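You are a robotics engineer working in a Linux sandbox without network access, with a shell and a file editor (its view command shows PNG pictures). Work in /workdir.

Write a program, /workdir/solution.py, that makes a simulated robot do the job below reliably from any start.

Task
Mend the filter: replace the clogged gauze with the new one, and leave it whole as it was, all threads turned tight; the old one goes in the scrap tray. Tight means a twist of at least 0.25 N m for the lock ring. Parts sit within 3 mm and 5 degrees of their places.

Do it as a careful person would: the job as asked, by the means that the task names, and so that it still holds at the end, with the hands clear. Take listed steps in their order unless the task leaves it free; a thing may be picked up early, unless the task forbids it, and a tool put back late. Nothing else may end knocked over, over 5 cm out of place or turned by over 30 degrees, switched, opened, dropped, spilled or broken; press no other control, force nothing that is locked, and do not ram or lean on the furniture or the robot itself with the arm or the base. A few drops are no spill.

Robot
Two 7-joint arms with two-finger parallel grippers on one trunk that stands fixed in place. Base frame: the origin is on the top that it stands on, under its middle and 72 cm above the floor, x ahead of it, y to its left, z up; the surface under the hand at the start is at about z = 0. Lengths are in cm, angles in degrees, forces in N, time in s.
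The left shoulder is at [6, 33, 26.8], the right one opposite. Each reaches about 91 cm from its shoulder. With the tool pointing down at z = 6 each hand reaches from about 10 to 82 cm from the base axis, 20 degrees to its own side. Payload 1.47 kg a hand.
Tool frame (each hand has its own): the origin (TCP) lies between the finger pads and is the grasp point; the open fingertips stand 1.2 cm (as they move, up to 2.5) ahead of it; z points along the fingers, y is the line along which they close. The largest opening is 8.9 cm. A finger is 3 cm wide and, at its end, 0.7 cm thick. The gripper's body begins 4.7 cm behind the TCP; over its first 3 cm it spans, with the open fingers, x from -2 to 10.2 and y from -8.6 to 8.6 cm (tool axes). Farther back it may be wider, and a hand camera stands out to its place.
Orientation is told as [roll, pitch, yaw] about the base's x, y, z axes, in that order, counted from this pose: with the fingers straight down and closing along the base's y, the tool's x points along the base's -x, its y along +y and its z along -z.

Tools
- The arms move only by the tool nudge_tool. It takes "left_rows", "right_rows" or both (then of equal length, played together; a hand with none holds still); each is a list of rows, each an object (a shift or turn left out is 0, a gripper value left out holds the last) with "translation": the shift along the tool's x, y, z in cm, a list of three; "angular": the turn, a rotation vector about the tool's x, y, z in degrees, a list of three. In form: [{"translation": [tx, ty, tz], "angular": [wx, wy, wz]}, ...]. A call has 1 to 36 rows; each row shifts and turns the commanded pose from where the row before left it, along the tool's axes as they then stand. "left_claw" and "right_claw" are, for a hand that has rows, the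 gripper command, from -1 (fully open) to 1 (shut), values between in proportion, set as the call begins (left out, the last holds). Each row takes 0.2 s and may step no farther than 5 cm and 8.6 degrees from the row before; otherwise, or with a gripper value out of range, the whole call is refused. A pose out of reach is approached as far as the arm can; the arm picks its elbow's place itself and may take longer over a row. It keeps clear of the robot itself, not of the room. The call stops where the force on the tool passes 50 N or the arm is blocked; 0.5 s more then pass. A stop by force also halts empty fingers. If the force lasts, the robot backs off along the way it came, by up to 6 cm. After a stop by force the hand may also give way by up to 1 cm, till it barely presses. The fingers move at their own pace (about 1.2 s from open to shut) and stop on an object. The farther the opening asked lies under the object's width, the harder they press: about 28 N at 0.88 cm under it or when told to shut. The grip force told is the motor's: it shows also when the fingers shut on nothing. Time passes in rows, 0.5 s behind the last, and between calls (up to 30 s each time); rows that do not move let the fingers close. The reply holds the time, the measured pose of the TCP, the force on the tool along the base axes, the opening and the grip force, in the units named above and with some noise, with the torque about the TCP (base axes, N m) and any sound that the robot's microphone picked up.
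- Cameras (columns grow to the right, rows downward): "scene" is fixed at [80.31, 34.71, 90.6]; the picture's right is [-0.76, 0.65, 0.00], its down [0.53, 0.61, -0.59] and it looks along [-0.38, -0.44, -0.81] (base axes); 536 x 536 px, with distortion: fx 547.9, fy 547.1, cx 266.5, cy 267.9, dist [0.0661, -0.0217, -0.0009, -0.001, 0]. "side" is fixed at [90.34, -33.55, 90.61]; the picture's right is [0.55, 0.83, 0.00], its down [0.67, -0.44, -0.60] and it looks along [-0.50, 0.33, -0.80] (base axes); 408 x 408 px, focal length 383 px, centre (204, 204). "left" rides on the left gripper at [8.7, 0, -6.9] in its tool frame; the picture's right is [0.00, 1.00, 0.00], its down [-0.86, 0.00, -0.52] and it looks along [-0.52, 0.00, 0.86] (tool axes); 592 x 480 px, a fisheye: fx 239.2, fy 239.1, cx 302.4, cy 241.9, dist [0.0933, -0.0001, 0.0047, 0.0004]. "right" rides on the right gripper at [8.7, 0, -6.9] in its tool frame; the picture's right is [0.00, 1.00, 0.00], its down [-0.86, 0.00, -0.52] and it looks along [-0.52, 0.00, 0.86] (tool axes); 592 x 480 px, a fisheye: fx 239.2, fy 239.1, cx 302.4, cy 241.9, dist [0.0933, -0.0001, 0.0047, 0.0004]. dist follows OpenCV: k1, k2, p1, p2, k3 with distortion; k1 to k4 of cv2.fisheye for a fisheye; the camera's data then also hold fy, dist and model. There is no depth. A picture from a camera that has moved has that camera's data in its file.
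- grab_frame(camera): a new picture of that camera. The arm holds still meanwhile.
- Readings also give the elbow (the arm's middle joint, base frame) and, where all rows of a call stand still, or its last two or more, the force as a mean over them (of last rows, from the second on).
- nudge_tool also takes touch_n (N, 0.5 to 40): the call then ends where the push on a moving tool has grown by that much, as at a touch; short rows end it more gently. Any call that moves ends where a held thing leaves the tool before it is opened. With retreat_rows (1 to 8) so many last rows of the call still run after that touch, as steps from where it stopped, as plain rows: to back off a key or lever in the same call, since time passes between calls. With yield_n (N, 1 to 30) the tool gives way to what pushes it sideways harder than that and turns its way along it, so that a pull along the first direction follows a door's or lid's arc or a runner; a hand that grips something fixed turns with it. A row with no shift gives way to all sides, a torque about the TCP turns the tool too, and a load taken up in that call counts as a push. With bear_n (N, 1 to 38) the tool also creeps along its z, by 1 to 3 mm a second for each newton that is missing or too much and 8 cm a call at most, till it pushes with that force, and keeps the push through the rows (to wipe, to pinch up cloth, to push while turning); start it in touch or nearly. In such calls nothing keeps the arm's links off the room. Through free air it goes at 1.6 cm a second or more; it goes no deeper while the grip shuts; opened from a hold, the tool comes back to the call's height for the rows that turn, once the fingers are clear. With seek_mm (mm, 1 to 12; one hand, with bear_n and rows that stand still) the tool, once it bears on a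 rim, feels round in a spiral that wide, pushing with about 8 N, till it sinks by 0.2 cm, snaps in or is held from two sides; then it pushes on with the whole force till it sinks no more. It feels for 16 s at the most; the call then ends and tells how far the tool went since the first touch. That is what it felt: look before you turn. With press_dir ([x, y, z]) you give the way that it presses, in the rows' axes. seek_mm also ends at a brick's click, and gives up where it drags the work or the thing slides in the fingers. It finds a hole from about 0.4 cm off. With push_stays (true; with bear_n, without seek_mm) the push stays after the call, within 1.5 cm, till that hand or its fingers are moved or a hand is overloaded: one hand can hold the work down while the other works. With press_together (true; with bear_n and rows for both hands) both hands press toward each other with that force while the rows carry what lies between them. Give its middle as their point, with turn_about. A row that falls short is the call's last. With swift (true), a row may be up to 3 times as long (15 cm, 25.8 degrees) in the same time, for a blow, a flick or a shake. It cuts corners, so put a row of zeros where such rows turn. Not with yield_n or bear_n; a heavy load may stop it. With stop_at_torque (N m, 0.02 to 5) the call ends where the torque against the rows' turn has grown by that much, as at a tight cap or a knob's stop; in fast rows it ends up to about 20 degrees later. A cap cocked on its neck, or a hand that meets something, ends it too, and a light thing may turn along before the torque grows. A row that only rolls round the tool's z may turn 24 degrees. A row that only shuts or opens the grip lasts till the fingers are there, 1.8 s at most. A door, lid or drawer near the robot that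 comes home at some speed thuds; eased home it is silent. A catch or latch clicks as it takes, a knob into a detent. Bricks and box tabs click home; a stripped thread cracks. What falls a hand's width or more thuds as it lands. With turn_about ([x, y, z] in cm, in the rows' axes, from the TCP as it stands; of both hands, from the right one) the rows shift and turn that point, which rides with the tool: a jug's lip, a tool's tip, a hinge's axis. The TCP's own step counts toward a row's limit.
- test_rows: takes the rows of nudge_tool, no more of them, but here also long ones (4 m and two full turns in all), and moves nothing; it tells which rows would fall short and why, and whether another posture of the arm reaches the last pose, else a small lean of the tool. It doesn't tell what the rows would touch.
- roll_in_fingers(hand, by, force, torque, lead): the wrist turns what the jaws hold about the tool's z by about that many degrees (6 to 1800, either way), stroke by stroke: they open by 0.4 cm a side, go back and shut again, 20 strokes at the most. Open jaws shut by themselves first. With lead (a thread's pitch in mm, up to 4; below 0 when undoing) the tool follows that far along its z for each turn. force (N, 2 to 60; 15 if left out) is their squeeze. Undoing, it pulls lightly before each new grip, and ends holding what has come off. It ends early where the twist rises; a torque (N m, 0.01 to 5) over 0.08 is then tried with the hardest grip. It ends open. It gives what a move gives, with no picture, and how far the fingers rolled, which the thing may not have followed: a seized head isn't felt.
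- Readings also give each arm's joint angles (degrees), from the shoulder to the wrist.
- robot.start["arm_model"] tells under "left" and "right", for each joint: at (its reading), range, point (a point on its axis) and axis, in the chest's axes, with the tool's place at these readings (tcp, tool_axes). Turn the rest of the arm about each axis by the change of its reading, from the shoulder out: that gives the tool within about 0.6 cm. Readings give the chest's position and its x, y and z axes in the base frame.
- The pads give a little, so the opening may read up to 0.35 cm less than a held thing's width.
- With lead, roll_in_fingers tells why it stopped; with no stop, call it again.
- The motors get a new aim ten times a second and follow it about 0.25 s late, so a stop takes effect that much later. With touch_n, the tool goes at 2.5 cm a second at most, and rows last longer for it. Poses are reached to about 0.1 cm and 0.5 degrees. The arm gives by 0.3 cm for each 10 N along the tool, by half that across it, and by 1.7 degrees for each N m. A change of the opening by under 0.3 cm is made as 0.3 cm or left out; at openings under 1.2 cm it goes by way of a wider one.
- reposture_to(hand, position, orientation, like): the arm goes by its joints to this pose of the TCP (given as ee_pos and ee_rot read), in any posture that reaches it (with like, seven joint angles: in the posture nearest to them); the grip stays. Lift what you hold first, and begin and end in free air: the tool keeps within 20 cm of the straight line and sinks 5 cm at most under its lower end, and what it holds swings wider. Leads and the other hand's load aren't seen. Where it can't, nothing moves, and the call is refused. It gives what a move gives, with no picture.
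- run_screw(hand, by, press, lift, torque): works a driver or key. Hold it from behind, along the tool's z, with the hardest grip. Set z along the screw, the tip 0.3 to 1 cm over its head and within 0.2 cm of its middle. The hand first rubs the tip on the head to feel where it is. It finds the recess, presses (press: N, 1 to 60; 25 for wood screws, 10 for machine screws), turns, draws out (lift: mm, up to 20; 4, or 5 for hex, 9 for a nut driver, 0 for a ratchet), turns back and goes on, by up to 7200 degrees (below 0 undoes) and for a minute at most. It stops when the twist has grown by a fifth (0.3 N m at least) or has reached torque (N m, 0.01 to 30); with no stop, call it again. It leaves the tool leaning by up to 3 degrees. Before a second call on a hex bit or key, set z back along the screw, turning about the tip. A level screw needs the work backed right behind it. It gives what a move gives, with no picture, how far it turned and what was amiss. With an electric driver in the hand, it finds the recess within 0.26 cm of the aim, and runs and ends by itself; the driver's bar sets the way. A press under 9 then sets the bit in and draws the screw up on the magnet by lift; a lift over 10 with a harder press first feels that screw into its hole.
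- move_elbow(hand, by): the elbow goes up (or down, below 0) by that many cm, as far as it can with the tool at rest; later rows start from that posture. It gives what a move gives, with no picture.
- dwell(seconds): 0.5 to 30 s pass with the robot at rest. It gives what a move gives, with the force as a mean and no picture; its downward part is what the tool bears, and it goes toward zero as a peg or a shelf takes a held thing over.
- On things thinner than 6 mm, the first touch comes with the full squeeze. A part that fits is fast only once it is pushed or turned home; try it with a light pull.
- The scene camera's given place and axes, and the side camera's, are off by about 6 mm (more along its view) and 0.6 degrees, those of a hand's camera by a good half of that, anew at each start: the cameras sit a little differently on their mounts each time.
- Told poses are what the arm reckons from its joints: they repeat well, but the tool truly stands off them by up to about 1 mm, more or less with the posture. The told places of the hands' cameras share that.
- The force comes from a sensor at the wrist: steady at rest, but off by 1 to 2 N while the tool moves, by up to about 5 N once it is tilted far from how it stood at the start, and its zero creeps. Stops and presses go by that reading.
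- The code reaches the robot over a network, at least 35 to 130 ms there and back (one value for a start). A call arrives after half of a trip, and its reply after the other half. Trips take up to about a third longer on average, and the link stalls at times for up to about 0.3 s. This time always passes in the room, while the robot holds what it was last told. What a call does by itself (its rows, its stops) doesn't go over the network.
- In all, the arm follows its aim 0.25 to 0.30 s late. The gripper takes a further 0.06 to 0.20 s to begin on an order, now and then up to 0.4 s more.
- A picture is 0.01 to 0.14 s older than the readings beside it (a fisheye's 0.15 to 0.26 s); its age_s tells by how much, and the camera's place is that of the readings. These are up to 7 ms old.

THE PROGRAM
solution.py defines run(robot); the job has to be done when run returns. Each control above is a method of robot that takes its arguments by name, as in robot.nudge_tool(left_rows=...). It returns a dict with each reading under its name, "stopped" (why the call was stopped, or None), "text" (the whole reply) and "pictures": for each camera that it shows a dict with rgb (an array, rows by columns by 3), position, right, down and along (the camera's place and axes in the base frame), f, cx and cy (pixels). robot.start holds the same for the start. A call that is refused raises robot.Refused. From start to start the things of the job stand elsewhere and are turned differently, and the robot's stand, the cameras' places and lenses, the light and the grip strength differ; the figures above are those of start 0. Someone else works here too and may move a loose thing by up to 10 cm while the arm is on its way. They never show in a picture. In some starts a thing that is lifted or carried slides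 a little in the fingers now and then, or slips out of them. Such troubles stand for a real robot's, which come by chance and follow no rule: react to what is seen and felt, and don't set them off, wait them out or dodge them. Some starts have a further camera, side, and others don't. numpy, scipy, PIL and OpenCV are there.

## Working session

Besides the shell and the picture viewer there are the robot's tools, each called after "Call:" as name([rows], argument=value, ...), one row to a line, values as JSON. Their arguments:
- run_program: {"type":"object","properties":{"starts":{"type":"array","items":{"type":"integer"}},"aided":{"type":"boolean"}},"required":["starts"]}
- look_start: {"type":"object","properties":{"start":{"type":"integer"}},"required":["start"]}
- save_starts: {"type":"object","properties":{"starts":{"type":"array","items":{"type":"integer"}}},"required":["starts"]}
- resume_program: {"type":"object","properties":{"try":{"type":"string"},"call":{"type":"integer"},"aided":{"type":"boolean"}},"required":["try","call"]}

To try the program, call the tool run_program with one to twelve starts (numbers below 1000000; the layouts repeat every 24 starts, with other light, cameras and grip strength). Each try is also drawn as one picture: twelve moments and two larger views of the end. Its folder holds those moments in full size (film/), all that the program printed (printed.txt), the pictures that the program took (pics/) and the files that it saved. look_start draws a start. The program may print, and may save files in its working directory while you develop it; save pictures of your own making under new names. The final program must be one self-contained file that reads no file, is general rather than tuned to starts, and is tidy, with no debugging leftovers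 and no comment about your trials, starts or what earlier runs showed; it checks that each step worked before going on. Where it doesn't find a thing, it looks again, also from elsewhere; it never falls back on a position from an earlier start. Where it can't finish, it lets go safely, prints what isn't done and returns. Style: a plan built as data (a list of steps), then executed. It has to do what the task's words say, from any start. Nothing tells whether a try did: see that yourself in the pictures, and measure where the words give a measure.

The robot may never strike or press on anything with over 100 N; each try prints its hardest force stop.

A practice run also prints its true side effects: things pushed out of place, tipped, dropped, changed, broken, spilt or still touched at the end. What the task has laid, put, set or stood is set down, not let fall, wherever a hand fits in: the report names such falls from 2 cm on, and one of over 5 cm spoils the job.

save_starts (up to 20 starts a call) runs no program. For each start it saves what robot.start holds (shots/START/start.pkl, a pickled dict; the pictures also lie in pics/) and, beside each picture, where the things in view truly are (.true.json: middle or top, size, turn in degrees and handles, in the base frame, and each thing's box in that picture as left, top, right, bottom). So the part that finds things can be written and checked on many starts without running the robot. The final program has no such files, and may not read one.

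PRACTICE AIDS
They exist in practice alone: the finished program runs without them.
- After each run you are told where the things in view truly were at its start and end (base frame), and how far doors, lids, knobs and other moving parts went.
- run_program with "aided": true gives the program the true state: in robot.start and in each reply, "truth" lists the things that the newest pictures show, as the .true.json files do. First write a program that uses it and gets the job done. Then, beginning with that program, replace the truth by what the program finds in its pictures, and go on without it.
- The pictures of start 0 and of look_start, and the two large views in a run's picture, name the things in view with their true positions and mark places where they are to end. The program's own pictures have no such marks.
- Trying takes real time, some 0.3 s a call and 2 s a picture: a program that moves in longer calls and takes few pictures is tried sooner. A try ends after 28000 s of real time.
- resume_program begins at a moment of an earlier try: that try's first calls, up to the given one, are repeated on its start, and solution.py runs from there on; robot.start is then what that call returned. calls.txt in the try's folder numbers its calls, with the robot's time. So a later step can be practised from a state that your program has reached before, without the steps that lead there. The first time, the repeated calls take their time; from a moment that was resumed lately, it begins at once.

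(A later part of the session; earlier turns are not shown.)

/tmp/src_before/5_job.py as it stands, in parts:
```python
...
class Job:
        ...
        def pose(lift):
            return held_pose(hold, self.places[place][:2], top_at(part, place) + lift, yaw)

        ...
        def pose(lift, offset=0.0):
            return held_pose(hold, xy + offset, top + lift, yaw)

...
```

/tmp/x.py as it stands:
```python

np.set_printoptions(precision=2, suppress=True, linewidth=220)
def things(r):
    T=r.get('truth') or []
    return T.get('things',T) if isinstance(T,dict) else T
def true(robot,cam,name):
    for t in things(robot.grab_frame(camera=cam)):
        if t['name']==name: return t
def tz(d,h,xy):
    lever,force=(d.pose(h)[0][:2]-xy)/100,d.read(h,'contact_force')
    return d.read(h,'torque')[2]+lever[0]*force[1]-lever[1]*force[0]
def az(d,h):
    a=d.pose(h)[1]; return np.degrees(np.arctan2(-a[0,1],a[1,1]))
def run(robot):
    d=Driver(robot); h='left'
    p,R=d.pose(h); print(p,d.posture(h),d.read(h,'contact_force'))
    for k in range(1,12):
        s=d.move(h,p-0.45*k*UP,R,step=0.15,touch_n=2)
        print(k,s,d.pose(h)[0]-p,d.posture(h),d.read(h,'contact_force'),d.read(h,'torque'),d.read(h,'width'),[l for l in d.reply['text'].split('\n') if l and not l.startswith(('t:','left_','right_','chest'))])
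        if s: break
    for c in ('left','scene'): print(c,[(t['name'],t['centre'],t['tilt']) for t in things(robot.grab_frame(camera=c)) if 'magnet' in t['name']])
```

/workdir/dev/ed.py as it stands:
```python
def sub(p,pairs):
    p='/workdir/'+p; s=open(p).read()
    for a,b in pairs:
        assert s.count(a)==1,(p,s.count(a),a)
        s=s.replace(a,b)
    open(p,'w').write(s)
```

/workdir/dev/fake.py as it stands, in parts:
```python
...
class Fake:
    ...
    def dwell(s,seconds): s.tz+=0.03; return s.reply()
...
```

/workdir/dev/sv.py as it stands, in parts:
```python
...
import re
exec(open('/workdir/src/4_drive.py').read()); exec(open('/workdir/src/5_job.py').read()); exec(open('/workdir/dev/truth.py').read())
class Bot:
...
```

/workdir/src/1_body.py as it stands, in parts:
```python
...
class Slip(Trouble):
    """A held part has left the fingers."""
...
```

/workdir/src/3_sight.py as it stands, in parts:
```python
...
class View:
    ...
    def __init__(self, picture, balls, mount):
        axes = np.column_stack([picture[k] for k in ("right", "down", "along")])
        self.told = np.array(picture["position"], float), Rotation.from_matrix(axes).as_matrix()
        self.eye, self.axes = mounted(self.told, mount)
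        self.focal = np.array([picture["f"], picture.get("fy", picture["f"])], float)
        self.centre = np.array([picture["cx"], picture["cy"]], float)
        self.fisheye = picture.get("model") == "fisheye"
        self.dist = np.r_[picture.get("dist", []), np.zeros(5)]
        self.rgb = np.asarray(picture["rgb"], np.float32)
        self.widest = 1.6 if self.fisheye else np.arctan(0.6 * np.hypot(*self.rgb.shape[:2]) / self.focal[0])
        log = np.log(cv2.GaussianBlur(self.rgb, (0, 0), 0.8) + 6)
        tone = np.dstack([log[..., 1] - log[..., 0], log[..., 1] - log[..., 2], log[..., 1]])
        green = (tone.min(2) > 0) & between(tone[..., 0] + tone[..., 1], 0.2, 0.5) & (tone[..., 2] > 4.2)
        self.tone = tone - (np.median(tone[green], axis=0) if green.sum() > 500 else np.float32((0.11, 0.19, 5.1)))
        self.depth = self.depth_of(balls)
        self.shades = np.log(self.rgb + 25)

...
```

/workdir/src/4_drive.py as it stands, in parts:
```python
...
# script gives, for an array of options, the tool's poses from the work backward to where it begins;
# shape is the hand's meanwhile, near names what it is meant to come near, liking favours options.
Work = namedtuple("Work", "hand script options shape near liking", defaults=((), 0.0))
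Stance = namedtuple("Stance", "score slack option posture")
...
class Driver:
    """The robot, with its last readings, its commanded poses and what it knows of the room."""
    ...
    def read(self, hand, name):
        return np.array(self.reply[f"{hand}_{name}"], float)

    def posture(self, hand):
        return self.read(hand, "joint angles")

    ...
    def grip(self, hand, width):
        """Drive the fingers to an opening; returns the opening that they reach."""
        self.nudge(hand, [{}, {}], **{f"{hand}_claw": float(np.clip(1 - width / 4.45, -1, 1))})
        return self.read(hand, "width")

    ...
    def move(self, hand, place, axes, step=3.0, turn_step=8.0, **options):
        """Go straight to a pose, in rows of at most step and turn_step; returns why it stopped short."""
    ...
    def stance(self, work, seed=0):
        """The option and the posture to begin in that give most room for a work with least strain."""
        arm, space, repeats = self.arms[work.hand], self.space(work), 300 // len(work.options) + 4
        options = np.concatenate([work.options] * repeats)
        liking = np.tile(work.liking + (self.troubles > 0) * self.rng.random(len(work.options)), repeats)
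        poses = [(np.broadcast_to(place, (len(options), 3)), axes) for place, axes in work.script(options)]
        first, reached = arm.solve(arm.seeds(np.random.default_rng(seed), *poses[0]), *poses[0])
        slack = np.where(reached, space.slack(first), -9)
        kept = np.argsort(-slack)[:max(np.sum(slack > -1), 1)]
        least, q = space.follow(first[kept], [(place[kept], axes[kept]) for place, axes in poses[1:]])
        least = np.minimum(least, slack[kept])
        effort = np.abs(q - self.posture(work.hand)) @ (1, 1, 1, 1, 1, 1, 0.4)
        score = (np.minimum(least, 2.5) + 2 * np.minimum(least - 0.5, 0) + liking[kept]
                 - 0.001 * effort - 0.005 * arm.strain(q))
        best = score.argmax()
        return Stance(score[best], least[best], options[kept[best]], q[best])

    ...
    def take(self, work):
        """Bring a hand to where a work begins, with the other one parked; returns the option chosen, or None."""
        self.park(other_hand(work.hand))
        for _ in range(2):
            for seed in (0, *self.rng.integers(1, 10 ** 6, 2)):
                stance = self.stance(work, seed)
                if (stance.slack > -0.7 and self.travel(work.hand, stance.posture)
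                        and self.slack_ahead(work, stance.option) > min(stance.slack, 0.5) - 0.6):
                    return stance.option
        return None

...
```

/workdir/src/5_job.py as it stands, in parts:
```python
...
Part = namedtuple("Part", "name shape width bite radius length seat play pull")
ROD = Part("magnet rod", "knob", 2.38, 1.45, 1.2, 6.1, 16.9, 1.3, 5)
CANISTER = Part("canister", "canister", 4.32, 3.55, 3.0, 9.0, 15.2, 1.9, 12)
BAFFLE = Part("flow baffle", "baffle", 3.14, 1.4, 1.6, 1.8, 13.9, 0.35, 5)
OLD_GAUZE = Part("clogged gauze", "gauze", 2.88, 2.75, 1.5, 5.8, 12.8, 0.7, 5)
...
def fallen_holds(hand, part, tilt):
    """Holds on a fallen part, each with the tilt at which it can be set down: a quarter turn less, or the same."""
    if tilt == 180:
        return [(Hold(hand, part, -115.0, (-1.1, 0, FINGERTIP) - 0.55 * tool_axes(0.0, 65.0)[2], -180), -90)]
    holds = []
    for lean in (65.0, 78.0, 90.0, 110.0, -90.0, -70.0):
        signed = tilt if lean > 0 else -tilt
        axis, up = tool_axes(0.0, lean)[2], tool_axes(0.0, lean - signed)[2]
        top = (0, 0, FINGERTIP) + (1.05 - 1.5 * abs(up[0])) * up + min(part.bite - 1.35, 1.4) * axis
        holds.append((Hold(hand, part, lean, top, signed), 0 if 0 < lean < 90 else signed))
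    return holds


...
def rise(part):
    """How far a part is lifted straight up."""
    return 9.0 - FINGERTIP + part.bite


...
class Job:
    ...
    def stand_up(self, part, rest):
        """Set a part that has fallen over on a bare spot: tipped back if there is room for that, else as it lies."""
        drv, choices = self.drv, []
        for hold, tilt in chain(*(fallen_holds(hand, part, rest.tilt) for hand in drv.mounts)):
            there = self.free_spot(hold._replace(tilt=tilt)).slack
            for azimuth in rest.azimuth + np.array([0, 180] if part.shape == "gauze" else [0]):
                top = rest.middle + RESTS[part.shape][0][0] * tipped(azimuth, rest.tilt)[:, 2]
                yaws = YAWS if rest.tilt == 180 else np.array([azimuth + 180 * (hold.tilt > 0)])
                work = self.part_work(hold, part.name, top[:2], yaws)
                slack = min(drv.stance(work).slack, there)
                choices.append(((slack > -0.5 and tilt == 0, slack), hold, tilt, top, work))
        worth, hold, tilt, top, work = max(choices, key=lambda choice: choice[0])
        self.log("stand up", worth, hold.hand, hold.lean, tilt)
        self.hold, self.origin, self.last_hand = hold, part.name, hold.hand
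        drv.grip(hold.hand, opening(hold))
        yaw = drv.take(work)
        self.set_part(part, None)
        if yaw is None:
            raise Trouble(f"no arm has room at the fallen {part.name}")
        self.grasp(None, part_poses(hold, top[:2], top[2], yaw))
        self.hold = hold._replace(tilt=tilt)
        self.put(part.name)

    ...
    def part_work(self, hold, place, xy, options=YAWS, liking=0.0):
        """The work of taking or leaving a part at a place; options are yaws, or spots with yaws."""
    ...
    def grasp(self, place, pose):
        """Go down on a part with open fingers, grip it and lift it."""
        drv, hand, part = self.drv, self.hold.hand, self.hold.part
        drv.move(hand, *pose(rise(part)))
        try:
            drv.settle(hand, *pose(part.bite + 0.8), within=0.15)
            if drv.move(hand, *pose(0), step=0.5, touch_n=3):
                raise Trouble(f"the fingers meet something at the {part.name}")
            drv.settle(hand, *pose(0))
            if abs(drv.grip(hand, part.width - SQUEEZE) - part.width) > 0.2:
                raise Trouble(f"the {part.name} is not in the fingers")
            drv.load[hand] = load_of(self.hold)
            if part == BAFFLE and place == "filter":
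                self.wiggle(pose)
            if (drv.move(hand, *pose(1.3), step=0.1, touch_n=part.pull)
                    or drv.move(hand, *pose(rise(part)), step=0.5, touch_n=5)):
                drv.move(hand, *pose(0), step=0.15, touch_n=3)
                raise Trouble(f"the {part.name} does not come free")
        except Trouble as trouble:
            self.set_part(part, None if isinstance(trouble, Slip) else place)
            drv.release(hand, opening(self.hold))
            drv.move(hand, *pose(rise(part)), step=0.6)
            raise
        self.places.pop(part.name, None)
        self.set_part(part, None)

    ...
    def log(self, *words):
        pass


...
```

```bash
cd /workdir && f(){ sed 's/np.float32//; s/np.float64//; s/array//g' $1 | cut -c1-170; }; f runs/053_start91/log.txt | sed -n '/STEP draw the magnet/,$p' | head -30; echo; f runs/053_start113/log.txt | sed -n '/STEP set the flow baffle/,/STEP put the clog/p;/STEP fit the flow baffle/,/STEP fit the canister/p' | grep -v "no room" | head -44; echo;  f runs/053_start104/log.txt | sed -n '/STEP run the lock ring on/,/STEP fit the magnet/p' | grep -v twist
```

```text
#56 t97 STEP draw the magnet rod and stow it
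   took right option -30.0 slack 2.5 [ 58. -66.  10. 157.   9.  89. -88.] strain 36
#60 t105 measure filter knob expected [  9.   -14.95] 16.9 true [  9.  -15.   16.9   0. ] error [0.02 0.05] found [  9.02 -14.95] score 0.37
#60 t105 hold right magnet rod 0.0 0
   #71 reposture_to heard: thud | stopped (right hand): the held thing left the tool; the commanded pose is now the measured one
   #71 posture off [ 80.  -5.  -2. 135.  -0.  50. -42.] [ -7. -16.   5.   5.   4.  12. -12.]
#71 t124 STEP draw the magnet rod and stow it
   took right option -135.0 slack 2.3 [ 84. -68.   0. 158.   0.  90.  39.] strain 1
#76 t132 measure filter knob expected [  9.   -14.95] 16.9 true [13.6  2.4  2.8 81. ] error None found None score 0.13
   took right option -90.0 slack 4.8 [ 58.  -6.  21. 136.   3.  50. -13.] strain 45
#80 t138 measure stand knob expected [13.5  9. ] 6.6 true [13.6  2.4  2.8 81. ] error None found None score 0.10
   took left option [150.   0.] slack 5.0 [ 61. -32.  14. 155.   9.  56.  38.] strain 37
   took left option [0. 0.] slack 3.6 [  76.  -26.   -2.  159.   -1.   47. -104.] strain 5
   took left option [-90.   0.] slack 5.7 [ 54. -35.  19. 152.  12.  63. 154.] strain 51
   rest knob tilt 0 fit 0.11 [14.17  5.9   3.05] 0.0 cpu 0 [([13.6, 2.4, 1.0], 81)]
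   rest knob tilt 81 fit 0.36 [13.71  2.28  1.  ] 79.0 cpu 5 [([13.6, 2.4, 1.0], 81)]
#110 t180 stand up (np.False_, (-0.8406776303164927)) left -90.0 -81
   no room left ('magnet rod',)
#111 t192 STEP draw the magnet rod and stow it
   took left option [30.  0.] slack 5.6 [ 78. -30.  -3. 155.  -2.  56. -74.] strain 9
   took left option [-150.    0.] slack 5.2 [ 77. -26.  -3. 159.  -2.  47. 105.] strain 7
   took left option [90.  0.] slack 7.5 [ 63. -34.  10. 152.   6.  62. -21.] strain 28
   rest knob tilt 0 fit 0.07 [12.73  7.12  3.05] 0.0 cpu 0 [([13.6, 2.4, 1.0], 81)]
   rest knob tilt 81 fit 0.28 [13.65  2.34  1.  ] 79.0 cpu 6 [([13.6, 2.4, 1.0], 81)]
#134 t226 stand up (np.False_, (-0.8696897569634952)) left 90.0 81
   no room left ('magnet rod',)
#135 t239 STEP draw the magnet rod and stow it
   took left option [-90.   0.] slack 4.8 [ 54. -32.  20. 155.  13.  57. 154.] strain 53
   took left option [90.  0.] slack 2.1 [ 65. -27.  11. 159.   6.  47. -20.] strain 27
   took left option [0. 0.] slack 5.8 [  77.  -34.   -2.  152.   -1.   62. -104.] strain 5

#232 t395 STEP set the flow baffle aside
   took right option -150.0 slack 3.1 [ 81.  -0.   8. 117.   0.  63.  59.] strain 15
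#236 t400 measure filter baffle expected [ 9.   14.97] 13.9 true [ 9.  15.  13.9  0. ] error [-0.02 -0.01] found [ 8.98 14.99] score 0.40
#236 t400 hold right flow baffle 0.0 0
#254 inhand flow baffle lean 0.0 off [ 0.11 -0.03 -0.05] tilt 1 width 3.12 force 21.7
#254 t434 measure filter gauze expected [ 9.   14.97] 12.8 true [ 9.  15.  12.8  0. ] error [-0.02  0.03] found [ 8.98 15.03] score 0.46
   took right option -150.0 slack 2.6 [72. 30. -1. 96.  0. 54. 41.] strain 2
#259 inhand flow baffle lean 0.0 off [ 0.05 -0.03 -0.02] tilt 1 width 3.12 force 22.2
#259 t439 measure flow baffle None expected [27. 24.] 0.0 true None error None found [27. 24.] score 0.00
#272 t458 put flow baffle [0. 0.] 0.0 short -0.01
#278 t464 measure flow baffle baffle expected [27. 24.] 1.8 true [27.1 24.1  1.8  0. ] error [-0.08 -0.04] found [27.02 24.06] score 0.49
#278 t464 STEP put the clogged gauze in the scrap tray
#368 t610 STEP fit the flow baffle
   #375 posture off [ -3.  -1. -14.  61.  22. 107.  -4.] [-21.  -0.  21.   0.   0.   0.  -0.]
   #376 posture off [ 12.  -2.  -4.  65.  23. 100. -10.] [-23.  -0.  22.  -0.   1.   0.  -1.]
   #377 posture off [13.  3. 10. 71. 20. 91. -4.] [-15.   0.  17.   0.  -1.  -0.   1.]
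   took right option -150.0 slack 2.7 [71. 30.  0. 96. -0. 54. 42.] strain 1
#381 t634 measure flow baffle baffle expected [27. 24.] 1.8 true [27.1 24.1  1.8  0. ] error [-0.06 -0.04] found [27.04 24.06] score 0.49
#381 t634 hold right flow baffle 0.0 0
#390 t648 STEP fit the flow baffle
   took right option -60.0 slack 2.9 [ 67.  31.   1.  95.  -0.  54. -52.] strain 2
#394 t654 measure flow baffle baffle expected [27.04 24.06] 1.8 true [34.2 27.4  1.8  0. ] error None found None score 0.01
#394 t654 STEP fit the flow baffle
   took right option 60.0 slack 2.9 [  81.    6.    4.  110.   -1.   64. -154.] strain 9
#401 t665 measure filter baffle expected [ 9.   14.97] 13.9 true [34.2 27.4  1.8  0. ] error None found None score 0.26
   took left option [-90.   0.] slack 6.3 [ -5. -37.  17. 158.  12.  58.  93.] strain 46
   took left option [90.  0.] slack 4.8 [  5. -32.   8. 163.   6.  49. -82.] strain 22
   took left option [0. 0.] slack 6.4 [  40.  -42.  -24.  154.  -18.   66. -152.] strain 70
   rest baffle tilt 0 fit 0.53 [34.16 27.52  0.9 ] 0.0 cpu 0 [([34.2, 27.4, 0.9], 0)]
   rest baffle tilt 90 fit 0.16 [33.96 28.    1.56] 103.0 cpu 4 [([34.2, 27.4, 0.9], 0)]
   rest baffle tilt 180 fit 0.42 [34.12 27.52  0.9 ] 0.0 cpu 0 [([34.2, 27.4, 0.9], 0)]
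   #432 posture off [ -5.   0. -24.  81.  15.  99. -59.] [-23.  -0.  23.   0.   0.  -0.  -0.]
   #434 posture off [ 37.   0.   6.  66.  24. 110. -86.] [-27.  -0.  27.   0.  -0.  -0.   0.]
   took right option -60.0 slack 2.6 [ 65.  43.  -2.  74.   2.  63. -58.] strain 5
#438 t731 measure flow baffle baffle expected [34.16 27.52] 1.8 true [34.2 27.4  1.8  0. ] error [ 0.   -0.02] found [34.2  27.38] score 0.52
#438 t731 hold right flow baffle 0.0 0
   #451 posture off [ 73.   1.  16. 116.  -0.  63.  74.] [ 24.  -0. -24.   0.   0.  -0.  -0.]
   took right option -165.0 slack 3.5 [ 97.   1.  -8. 116.   0.  63.  74.] strain 15
#453 inhand flow baffle lean 0.0 off [ 0.04  0.03 -0.03] tilt 0 width 3.12 force 22.1
#453 t756 measure filter gauze expected [ 9.   14.97] 12.8 true [ 9.1 15.  12.8  0. ] error [-0.1  -0.05] found [ 9.   14.95] score 0.46
#467 t776 put flow baffle [0. 0.] 0.0 short 0.02
#471 t784 press flow baffle 0.11 [0.4 0.  0.8]
#477 t790 measure filter baffle expected [ 9.   14.97] 13.9 true [ 9.1 15.  13.9  0. ] error [0.   0.03] found [ 9.1  15.03] score 0.39
#477 t790 STEP fit the canister and ring

#453 t765 STEP run the lock ring on
   took left option -180.0 slack 2.7 [ 74.   2.  12. 113.  -0.  66.  86.] strain 24
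#459 t776 measure filter canister expected [  9.   -14.98] 15.2 true [  8.9 -15.   15.2   0. ] error [ 0.12 -0.08] found [  9.02 -15.08] score 0.48
#468 t792 stroke 120 11.35 None [ 65.  12.  22. 123.  -6.  46.  31.]
#474 t803 stroke 120 11.28 None [ 61.  12.  27. 124.  -8.  45.  32.]
#480 t814 stroke 120 11.23 None [ 57.  13.  30. 124.  -9.  45.  33.]
#486 t825 stroke 120 11.21 None [ 55.  13.  33. 123. -10.  46.  34.]
#492 t837 stroke 120 11.11 None [ 52.  14.  36. 123. -11.  46.  35.]
#498 t849 stroke 120 11.04 None [ 50.  14.  38. 123. -12.  46.  35.]
#504 t861 stroke 120 10.99 None [ 48.  15.  39. 123. -13.  46.  36.]
#510 t872 stroke 120 10.92 None [ 47.  15.  41. 124. -14.  46.  37.]
#516 t884 stroke 120 10.89 None [ 46.  15.  42. 124. -15.  46.  37.]
#522 t896 stroke 120 10.85 stopped in row 11 (left hand): the torque grew by the amount asked; the commanded pose is now the measured one [ 45.  15.  42. 124. -15.  45.  
#525 t901 STEP tighten the lock ring
   took left option 60.0 slack 1.2 [  68.  -16.    8.  148.   72.   33. -103.] strain 96
#531 t910 measure filter canister expected [  9.   -14.98] 15.2 true [  9.  -15.1  15.2   0. ] error [-0.04  0.02] found [  8.96 -15.08] score 0.44
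#538 t924 STEP run the lock ring on
   #541 posture off [ 84.   2.   2. 113.  -0.  66.  86.] [-15.   0.  15.  -0.  -1.   0.   0.]
   took left option -180.0 slack 2.7 [ 69.   2.  18. 113.  -1.  66.  87.] strain 35
#543 t934 measure filter canister expected [  9.   -14.98] 15.2 true [  9.  -15.1  15.2   0. ] error [0.06 0.04] found [  9.06 -15.06] score 0.48
#552 t949 stroke 120 10.83 stopped in row 4 (left hand): the torque grew by the amount asked; the commanded pose is now the measured one [ 71.  12.  16. 123.  -5.  45. 12
#555 t954 STEP tighten the lock ring
   took left option 60.0 slack 1.2 [  69.  -16.    6.  148.   72.   33. -103.] strain 93
#560 t964 measure filter canister expected [  9.   -14.98] 15.2 true [  9.  -15.1  15.2   0. ] error [-0.02  0.02] found [  8.98 -15.08] score 0.47
#605 t1019 STEP fit the magnet rod
```

View /workdir/runs/053_start91/film.png

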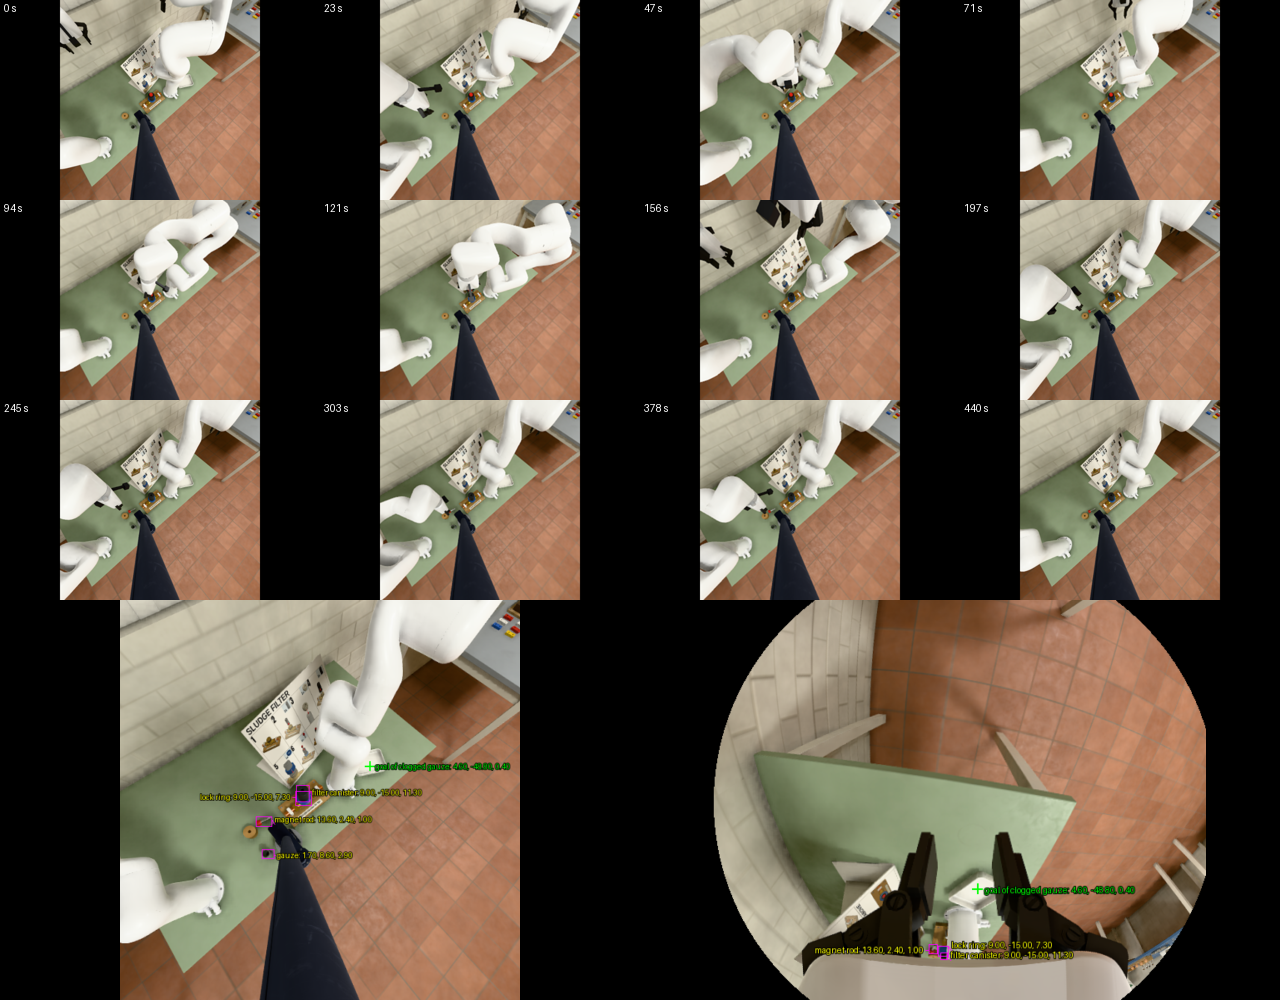

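```bash
cd /workdir && cat > /tmp/e.py <<'EOF'
exec(open('dev/ed.py').read())
sub('src/4_drive.py',[
('''# shape is the hand's meanwhile, near names what it is meant to come near, liking favours options.
Work = namedtuple("Work", "hand script options shape near liking", defaults=((), 0.0))''',
'''# shape is the hand's meanwhile, near names what it is meant to come near, liking favours options,
# needed is the least slack that will do.
Work = namedtuple("Work", "hand script options shape near liking needed", defaults=((), 0.0, -0.7))'''),
('np.sum(slack > -1), 1)]','np.sum(slack > work.needed - 0.3), 1)]'),
('if (stance.slack > -0.7 and','if (stance.slack > work.needed and'),
])
sub('src/5_job.py',[
('''work = self.part_work(hold, part.name, top[:2], yaws)
''','''work = self.part_work(hold, part.name, top[:2], yaws)._replace(needed=-1.7)
'''),
])
EOF
python3 /tmp/e.py; sh dev/build.sh dev/aid.py
```

```text
(no output)
```

Call:
run_program(starts=[91,64], aided=true)

```text
start 91: the program ran to its end; ended at 998 s after 618 calls; force stops 0; side effects: none; picture: runs/054_start91/film.png
truly, at the start (base frame, cm): gauze middle [1.7, 8.6, 2.9], turned 93.0 degrees; filter canister middle [9.0, -15.0, 11.3], turned -90.0 degrees; magnet rod middle [9.0, -15.0, 13.9], turned -90.0 degrees; lock ring middle [9.0, -15.0, 7.3], turned -90.0 degrees; scrap top [4.6, -48.8, 0.4], turned -118.0 degrees; leaflet middle [31.9, -32.4, 13.3], turned -77.0 degrees
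truly, at the end (base frame, cm): gauze middle [9.0, -14.9, 9.9], turned 108.0 degrees; filter canister middle [9.0, -15.0, 11.3], turned -80.0 degrees; magnet rod middle [9.0, -14.9, 13.9], turned -44.0 degrees; lock ring middle [9.0, -15.0, 7.3], turned 78.0 degrees; clogged gauze middle [5.2, -48.9, 3.3], turned 89.0 degrees; scrap top [4.6, -48.8, 0.4], turned -118.0 degrees; scrap tray middle [4.6, -48.8, 1.3], turned -118.0 degrees
The filter is mended.
calls 618 t 998 cpu 31

start 64: the program ran to its end; ended at 792 s after 477 calls; force stops 0; side effects: none; picture: runs/054_start64/film.png
truly, at the start (base frame, cm): gauze middle [54.0, -56.5, 2.9], turned 173.0 degrees; filter canister middle [41.0, -15.0, 11.3], turned 90.0 degrees; magnet rod middle [41.0, -15.0, 13.9], turned 90.0 degrees; lock ring middle [41.0, -15.0, 7.3], turned 90.0 degrees; scrap top [43.5, 9.3, 0.4], turned 94.0 degrees; leaflet middle [19.9, 1.2, 13.3], turned 103.0 degrees; scrap tray middle [43.5, 9.3, 1.3], turned 94.0 degrees; magnet stand middle [37.0, -39.0, 1.5], turned 90.0 degrees
truly, at the end (base frame, cm): gauze middle [41.0, -15.1, 9.9], turned 172.0 degrees; filter canister middle [41.0, -15.0, 11.3], turned 29.0 degrees; magnet rod middle [41.1, -15.1, 13.9], turned -150.0 degrees; lock ring middle [41.0, -15.0, 7.3], turned 72.0 degrees; clogged gauze middle [44.1, 9.1, 3.3], turned 84.0 degrees; scrap top [43.5, 9.3, 0.4], turned 94.0 degrees
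The filter is mended.
calls 477 t 792 cpu 25
```

```bash
cd /workdir && grep -H "left the tool" runs/*/log.txt | sed 's/; the commanded.*//; s/runs.//; s/.log.txt//' | cut -c1-140; grep -H "SLID" runs/05[1-4]*/printed.txt runs/042*/printed.txt | grep -v baffle | cut -c1-150
```

```text
034_start24:   #142 nudge_tool stopped in row 2 (right hand): the held thing left the tool
042_start61:   #530 reposture_to heard: thud | stopped (right hand): the held thing left the tool
042_start64:   #171 nudge_tool stopped in row 8 (right hand): the held thing left the tool
042_start64:   #331 nudge_tool stopped in row 24 (right hand): the held thing left the tool
042_start70:   #317 reposture_to heard: thud | stopped (right hand): the held thing left the tool
047_start0:   #165 nudge_tool stopped in row 8 (right hand): the held thing left the tool
047_start9:   #163 nudge_tool stopped in row 2 (left hand): the held thing left the tool
050_start2:   #547 reposture_to heard: thud | stopped (right hand): the held thing left the tool
050_start2:   #629 nudge_tool stopped in row 2 (right hand): the held thing left the tool
050_start7:   #182 reposture_to heard: thud | stopped (left hand): the held thing left the tool
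050_start7:   #418 reposture_to stopped (right hand): the held thing left the tool
051_start76:   #549 nudge_tool stopped in row 1 (right hand): the held thing left the tool
053_start91:   #71 reposture_to heard: thud | stopped (right hand): the held thing left the tool
runs/051_start76/printed.txt:SLID inhand magnet rod lean 0.0 off [-0.07 -0.01  1.18] tilt 1 width 2.35 force 15.4 call 546
runs/051_start89/printed.txt:SLID inhand magnet rod lean 55.0 off [-0.19  0.02  0.5 ] tilt 1 width 2.36 force 25.5 call 221
runs/051_start89/printed.txt:SLID inhand magnet rod lean 55.0 off [-0.24  0.04  0.46] tilt 1 width 2.36 force 26.0 call 234
runs/042_start66/printed.txt:SLID inhand new gauze lean 0.0 off [0.06 0.06 0.87] tilt 0 width 2.87 force 15.6 call 288
runs/042_start66/printed.txt:SLID inhand new gauze lean 0.0 off [ 0.05 -0.02  0.92] tilt 1 width 2.84 force 15.8 call 515
runs/042_start67/printed.txt:SLID inhand new gauze lean -25.0 off [ 0.14 -0.05  0.09] tilt 3 width 2.84 force 18.4 call 355
```

```bash
cd /workdir && cat > /tmp/e.py <<'EOF'
exec(open('dev/ed.py').read())
sub('src/5_job.py',[
('''        except Trouble as trouble:
            troubles[number] += 1''','''        except (Trouble, robot.Refused) as trouble:
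            troubles[number] += 1'''),
('"knob", 2.38, 1.45,','"knob", 2.38, 1.55,'),
('"baffle", 3.14, 1.4,','"baffle", 3.14, 1.55,'),
('min(part.bite - 1.35, 1.4) * axis','min(part.bite - 1.45, 1.4) * axis'),
])
EOF
python3 /tmp/e.py; cat > dev/y3.py <<'EOF'

# practice for the recovery: parts are let go at chance moments of a carry
RNG=np.random.default_rng(int(abs(time.time()*1000))%100000)
DONE=set(); MODE=[None]; _put=Job.put; _swing=Driver.swing; _sd=Job.set_down
def let_go(drv,hand,mode):
    MODE[0]=None; p=drv.pose(hand)[0]; drv.load[hand]=[]; drv.grip(hand,drv.read(hand,'width')+0.5); drv.robot.dwell(seconds=3)
    print('LET GO',HOLD[hand].part.name,mode,p.round(),'call',drv.robot.n); log('#%d LET GO'%drv.robot.n,mode,p.round())
    raise Slip('practice')
def put(s,place):
    key=s.hold.part.name,s.drv.troubles>0,place=='filter'
    if not key[1] and RNG.random()<0.4: MODE[0]=RNG.choice(['lift','mid','mid','goal'])
    if MODE[0]=='lift': let_go(s.drv,s.hold.hand,'lift')
    return _put(s,place)
def swing(s,hand,goal):
    if MODE[0]=='mid' and s.load[hand]:
        q=s.posture(hand); _swing(s,hand,q+RNG.uniform(0.2,0.9)*(goal-q)); let_go(s,hand,'mid')
    return _swing(s,hand,goal)
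def set_down(s,place,pose):
    if MODE[0]=='goal':
        s.drv.move(s.hold.hand,*pose(rise(s.hold.part)*RNG.uniform(0.8,1))); let_go(s.drv,s.hold.hand,'goal')
    return _sd(s,place,pose)
Job.put=put; Driver.swing=swing; Job.set_down=set_down
EOF
cat dev/aid.py dev/y3.py > /tmp/x.py; sh dev/build.sh /tmp/x.py
```

```text
(no output)
```

Call:
run_program(starts=[0,1,3,4,6,12,14,18], aided=true)

```text
start 0: the program ran to its end; ended at 773 s after 381 calls; force stops 0; side effects: none; picture: runs/055_start0/film.png
truly, at the start (base frame, cm): gauze middle [50.5, -20.4, 2.9], turned -143.0 degrees; filter canister middle [41.0, -15.0, 11.3], turned 90.0 degrees; magnet rod middle [41.0, -15.0, 13.9], turned 90.0 degrees; lock ring middle [41.0, -15.0, 7.3], turned 90.0 degrees; scrap top [45.6, 16.0, 0.4], turned 111.0 degrees; magnet stand middle [37.0, -39.0, 1.5], turned 90.0 degrees; leaflet middle [20.0, 4.4, 13.3], turned 100.0 degrees; scrap tray middle [45.6, 16.0, 1.3], turned 111.0 degrees
truly, at the end (base frame, cm): gauze middle [50.4, -19.5, 2.9], turned -140.0 degrees; flow baffle middle [41.0, -15.0, 13.0], turned 90.0 degrees; filter canister middle [48.6, -26.7, 2.6], turned -31.0 degrees; magnet rod middle [37.1, -38.8, 3.6], turned -67.0 degrees; lock ring middle [49.2, -22.9, 3.0], turned -179.0 degrees; clogged gauze middle [41.0, -15.0, 9.9], turned 90.0 degrees; scrap top [45.6, 16.0, 0.4], turned 111.0 degrees
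LET GO canister mid [ 49. -24.  21.] call 179
Trouble with the step 'set the canister and ring aside': practice.
MOVED gauze [50.5, -20.4, 2.9] [50.4, -19.5, 2.9] call 184
Trouble with the step 'set the canister and ring aside': no arm has room at the fallen canister.
Trouble with the step 'set the canister and ring aside': no arm has room at the fallen canister.
Trouble with the step 'set the canister and ring aside': no arm has room at the fallen canister.
Trouble with the step 'set the canister and ring aside': no arm has room at the fallen canister.
Trouble with the step 'set the canister and ring aside': no arm has room at the fallen canister.
Trouble with the step 'set the canister and ring aside': no arm has room at the fallen canister.
Not done: set the canister and ring aside; set the flow baffle aside; put the clogged gauze in the scrap tray; fit the new gauze; fit the flow baffle; fit the canister and ring; run the lock ring on; tighten the lock ring; fit the magnet rod; take the hands away.
calls 381 t 773 cpu 224

start 1: the program ran to its end; ended at 1211 s after 754 calls; force stops 0; side effects: none; picture: runs/055_start1/film.png
truly, at the start (base frame, cm): gauze middle [1.8, 22.9, 2.9], turned 109.0 degrees; filter canister middle [9.0, -15.0, 11.3], turned -90.0 degrees; magnet rod middle [9.0, -15.0, 13.9], turned -90.0 degrees; lock ring middle [9.0, -15.0, 7.3], turned -90.0 degrees; scrap top [15.5, -47.1, 0.4], turned -90.0 degrees; leaflet middle [35.1, -24.2, 13.3], turned -83.0 degrees; scrap tray middle [15.5, -47.1, 1.3], turned -90.0 degrees
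truly, at the end (base frame, cm): gauze middle [8.9, -15.0, 9.9], turned -161.0 degrees; filter canister middle [9.0, -14.9, 11.3], turned -79.0 degrees; magnet rod middle [9.0, -14.9, 13.9], turned -51.0 degrees; lock ring middle [9.0, -15.0, 7.3], turned 73.0 degrees; clogged gauze middle [16.1, -46.1, 3.3], turned 116.0 degrees; scrap top [15.5, -47.1, 0.4], turned -90.0 degrees; scrap tray middle [15.5, -47.1, 1.3], turned -90.0 degrees
LET GO magnet rod goal [13.  9. 15.] call 87
Trouble with the step 'draw the magnet rod and stow it': practice.
LET GO clogged gauze lift [  9. -15.  22.] call 310
Trouble with the step 'put the clogged gauze in the scrap tray': practice.
The filter is mended.
calls 754 t 1211 cpu 51

start 3: the program ran to its end; ended at 975 s after 559 calls; force stops 0; side effects: none; picture: runs/055_start3/film.png
truly, at the start (base frame, cm): gauze middle [30.5, -31.3, 2.9], turned 86.0 degrees; filter canister middle [21.0, -15.0, 11.3], turned 90.0 degrees; magnet rod middle [21.0, -15.0, 13.9], turned 90.0 degrees; lock ring middle [21.0, -15.0, 7.3], turned 90.0 degrees; scrap top [16.9, 11.7, 0.4], turned 94.0 degrees; magnet stand middle [17.0, -39.0, 1.5], turned 90.0 degrees
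truly, at the end (base frame, cm): gauze middle [21.1, -15.0, 9.9], turned -8.0 degrees; flow baffle middle [21.1, -15.0, 13.0], turned 89.0 degrees; filter canister middle [21.1, -15.0, 11.3], turned 138.0 degrees; magnet rod middle [21.0, -15.0, 13.9], turned 89.0 degrees; lock ring middle [21.0, -15.0, 7.3], turned 56.0 degrees; clogged gauze middle [15.9, 11.9, 3.3], turned 89.0 degrees; scrap top [16.9, 11.7, 0.4], turned 94.0 degrees
LET GO new gauze lift [ 31. -31.  15.] call 317
Trouble with the step 'fit the new gauze': practice.
The filter is mended.
calls 559 t 975 cpu 36

start 4: the program ran to its end; ended at 667 s after 400 calls; force stops 0; side effects: none; picture: runs/055_start4/film.png
truly, at the start (base frame, cm): gauze middle [34.3, 9.5, 2.9], turned -62.0 degrees; filter canister middle [21.0, 25.0, 11.3], turned 90.0 degrees; magnet rod middle [21.0, 25.0, 13.9], turned 90.0 degrees; lock ring middle [21.0, 25.0, 7.3], turned 90.0 degrees; scrap top [21.6, 52.0, 0.4], turned 83.0 degrees; magnet stand middle [17.0, 1.0, 1.5], turned 90.0 degrees; scrap tray middle [21.6, 52.0, 1.3], turned 83.0 degrees
truly, at the end (base frame, cm): gauze middle [34.3, 9.5, 2.9], turned -62.0 degrees; filter canister middle [21.0, 25.0, 11.3], turned 90.0 degrees; magnet rod middle [13.4, 30.1, 1.0], turned -143.0 degrees; lock ring middle [21.0, 25.0, 7.3], turned 90.0 degrees; scrap top [21.6, 52.0, 0.4], turned 83.0 degrees
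LET GO magnet rod mid [22. 24. 25.] call 89
Trouble with the step 'draw the magnet rod and stow it': practice.
Trouble with the step 'draw the magnet rod and stow it': no arm has room at the fallen magnet rod.
Trouble with the step 'draw the magnet rod and stow it': no arm has room at the fallen magnet rod.
Trouble with the step 'draw the magnet rod and stow it': no arm has room at the fallen magnet rod.
Trouble with the step 'draw the magnet rod and stow it': no arm has room at the fallen magnet rod.
Trouble with the step 'draw the magnet rod and stow it': no arm has room at the fallen magnet rod.
Trouble with the step 'draw the magnet rod and stow it': no arm has room at the fallen magnet rod.
Not done: draw the magnet rod and stow it; break the lock ring loose; run the lock ring off; set the canister and ring aside; set the flow baffle aside; put the clogged gauze in the scrap tray; fit the new gauze; fit the flow baffle; fit the canister and ring; run the lock ring on; tighten the lock ring; fit the magnet rod; take the hands away.
calls 400 t 667 cpu 104

start 6: the program ran to its end; ended at 964 s after 592 calls; force stops 0; side effects: none; picture: runs/055_start6/film.png
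truly, at the start (base frame, cm): gauze middle [33.1, -25.9, 2.9], turned -55.0 degrees; filter canister middle [41.0, -15.0, 11.3], turned 90.0 degrees; magnet rod middle [41.0, -15.0, 13.9], turned 90.0 degrees; lock ring middle [41.0, -15.0, 7.3], turned 90.0 degrees; scrap top [38.6, 12.6, 0.4], turned 112.0 degrees; leaflet middle [18.6, 4.2, 13.3], turned 92.0 degrees; magnet stand middle [37.0, -39.0, 1.5], turned 90.0 degrees; scrap tray middle [38.6, 12.6, 1.3], turned 112.0 degrees
truly, at the end (base frame, cm): gauze middle [41.0, -14.9, 9.9], turned -10.0 degrees; flow baffle middle [41.0, -14.9, 13.0], turned 89.0 degrees; filter canister middle [41.0, -14.9, 11.3], turned 42.0 degrees; magnet rod middle [41.1, -15.0, 13.9], turned -61.0 degrees; lock ring middle [41.0, -15.0, 7.3], turned 46.0 degrees; clogged gauze middle [37.1, 12.1, 3.3], turned 86.0 degrees; scrap top [38.6, 12.6, 0.4], turned 112.0 degrees
LET GO clogged gauze mid [42. -9. 21.] call 241
Trouble with the step 'put the clogged gauze in the scrap tray': practice.
SLID inhand clogged gauze lean 65.0 off [ 0.04  0.04 -0.11] tilt 180 width 2.84 force 21.8 call 308
SLID inhand clogged gauze lean 20.0 off [0.09 0.07 0.  ] tilt 179 width 2.84 force 21.7 call 342
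The filter is mended.
calls 592 t 964 cpu 43

start 12: the program ran to its end; ended at 1279 s after 779 calls; force stops 0; side effects: none; picture: runs/055_start12/film.png
truly, at the start (base frame, cm): gauze middle [21.0, -4.9, 2.9], turned -67.0 degrees; filter canister middle [16.0, 20.0, 11.3], turned 90.0 degrees; magnet rod middle [16.0, 20.0, 13.9], turned 90.0 degrees; lock ring middle [16.0, 20.0, 7.3], turned 90.0 degrees; scrap top [18.4, 45.7, 0.4], turned 72.0 degrees; magnet stand middle [12.0, -4.0, 1.5], turned 90.0 degrees; scrap tray middle [18.4, 45.7, 1.3], turned 72.0 degrees
truly, at the end (base frame, cm): filter canister middle [16.0, 20.0, 11.3], turned 90.0 degrees; magnet rod middle [4.0, -7.8, 1.0], turned 169.0 degrees; lock ring middle [16.0, 20.0, 7.3], turned -137.0 degrees; clogged gauze middle [18.1, 45.1, 3.3], turned 177.0 degrees; scrap top [18.4, 45.7, 0.4], turned 72.0 degrees
LET GO magnet rod lift [12. -4. 16.] call 518
Trouble with the step 'fit the magnet rod': practice.
Trouble with the step 'fit the magnet rod': no arm has room at the fallen magnet rod.
Trouble with the step 'fit the magnet rod': no arm has room at the fallen magnet rod.
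Trouble with the step 'fit the magnet rod': no arm has room at the fallen magnet rod.
Trouble with the step 'fit the magnet rod': no arm has room at the fallen magnet rod.
Trouble with the step 'fit the magnet rod': no arm has room at the fallen magnet rod.
Trouble with the step 'fit the magnet rod': no arm has room at the fallen magnet rod.
Not done: fit the magnet rod; take the hands away.
calls 779 t 1279 cpu 108

start 14: the program ran to its end; ended at 1112 s after 686 calls; force stops 0; side effects: none; picture: runs/055_start14/film.png
truly, at the start (base frame, cm): gauze middle [21.9, -28.6, 2.9], turned -142.0 degrees; filter canister middle [11.0, 15.0, 11.3], turned 90.0 degrees; magnet rod middle [11.0, 15.0, 13.9], turned 90.0 degrees; lock ring middle [11.0, 15.0, 7.3], turned 90.0 degrees; scrap top [9.1, 50.0, 0.4], turned 60.0 degrees
truly, at the end (base frame, cm): gauze middle [11.0, 15.1, 9.9], turned 130.0 degrees; flow baffle middle [11.1, 15.1, 13.0], turned -105.0 degrees; filter canister middle [11.0, 15.1, 11.3], turned 67.0 degrees; magnet rod middle [11.0, 15.1, 13.9], turned -91.0 degrees; lock ring middle [11.0, 15.0, 7.3], turned -99.0 degrees; clogged gauze middle [9.0, 50.0, 3.3], turned -11.0 degrees; scrap top [9.1, 50.0, 0.4], turned 60.0 degrees; scrap tray middle [9.1, 50.0, 1.3], turned 60.0 degrees
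Trouble with the step 'put the clogged gauze in the scrap tray': the part has slipped from the left hand.
The filter is mended.
calls 686 t 1112 cpu 41

start 18: the program ran to its end; ended at 2107 s after 1104 calls; force stops 0; side effects: sf baffle on the floor; picture: runs/055_start18/film.png
truly, at the start (base frame, cm): gauze middle [34.2, -22.5, 2.9], turned -5.0 degrees; filter canister middle [41.0, -5.0, 11.3], turned 90.0 degrees; magnet rod middle [41.0, -5.0, 13.9], turned 90.0 degrees; lock ring middle [41.0, -5.0, 7.3], turned 90.0 degrees; scrap top [50.3, 32.0, 0.4], turned 85.0 degrees; magnet stand middle [37.0, -29.0, 1.5], turned 90.0 degrees; leaflet middle [23.0, 23.9, 13.3], turned 88.0 degrees
truly, at the end (base frame, cm): gauze middle [34.2, -22.5, 2.9], turned -5.0 degrees; filter canister middle [18.6, -16.2, 3.9], turned -116.0 degrees; magnet rod middle [37.1, -29.1, 3.6], turned 165.0 degrees; lock ring middle [46.1, -26.6, 2.9], turned -97.0 degrees; clogged gauze middle [41.0, -5.0, 9.9], turned 101.0 degrees; scrap top [50.3, 32.0, 0.4], turned 85.0 degrees
LET GO canister mid [42. -7. 25.] call 168
Trouble with the step 'set the canister and ring aside': practice.
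Trouble with the step 'set the canister and ring aside': the fingers meet something at the canister.
Trouble with the step 'set the canister and ring aside': the fingers meet something at the canister.
Trouble with the step 'set the canister and ring aside': the canister is not in the fingers.
Trouble with the step 'set the canister and ring aside': the canister is not found.
SLID inhand canister lean 78.0 off [-0.02  0.05  0.79] tilt 0 width 4.25 force 22.4 call 656
LET GO flow baffle lift [43. -5. 23.] call 692
Trouble with the step 'set the flow baffle aside': practice.
Trouble with the step 'set the flow baffle aside': the flow baffle is not found.
Trouble with the step 'set the flow baffle aside': the flow baffle is not found.
Trouble with the step 'set the flow baffle aside': the flow baffle is not found.
Trouble with the step 'set the flow baffle aside': the flow baffle is not found.
Trouble with the step 'set the flow baffle aside': the flow baffle is not found.
Trouble with the step 'set the flow baffle aside': the flow baffle is not found.
Not done: set the flow baffle aside; put the clogged gauze in the scrap tray; fit the new gauze; fit the flow baffle; fit the canister and ring; run the lock ring on; tighten the lock ring; fit the magnet rod; take the hands away.
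calls 1104 t 2107 cpu 733
```

```bash
cd /workdir; ls; wc -l src/*.py; cat dev/build.sh; ls runs | tail -20
```

```text
dev
pics
runs
shots
solution.py
src
src_v1
src_v2
start0
view
  187 src/1_body.py
  163 src/2_room.py
  311 src/3_sight.py
  215 src/4_drive.py
  703 src/5_job.py
 1579 total
cd /workdir; cat src/[1-9]*.py $1 > solution.py; python3 -m pyflakes solution.py 2>/dev/null; python3 -c "import ast;ast.parse(open('solution.py').read())"
053_start104
053_start105
053_start106
053_start109
053_start111
053_start113
053_start114
053_start91
053_start96
053_start98
054_start64
054_start91
055_start0
055_start1
055_start12
055_start14
055_start18
055_start3
055_start4
055_start6
```

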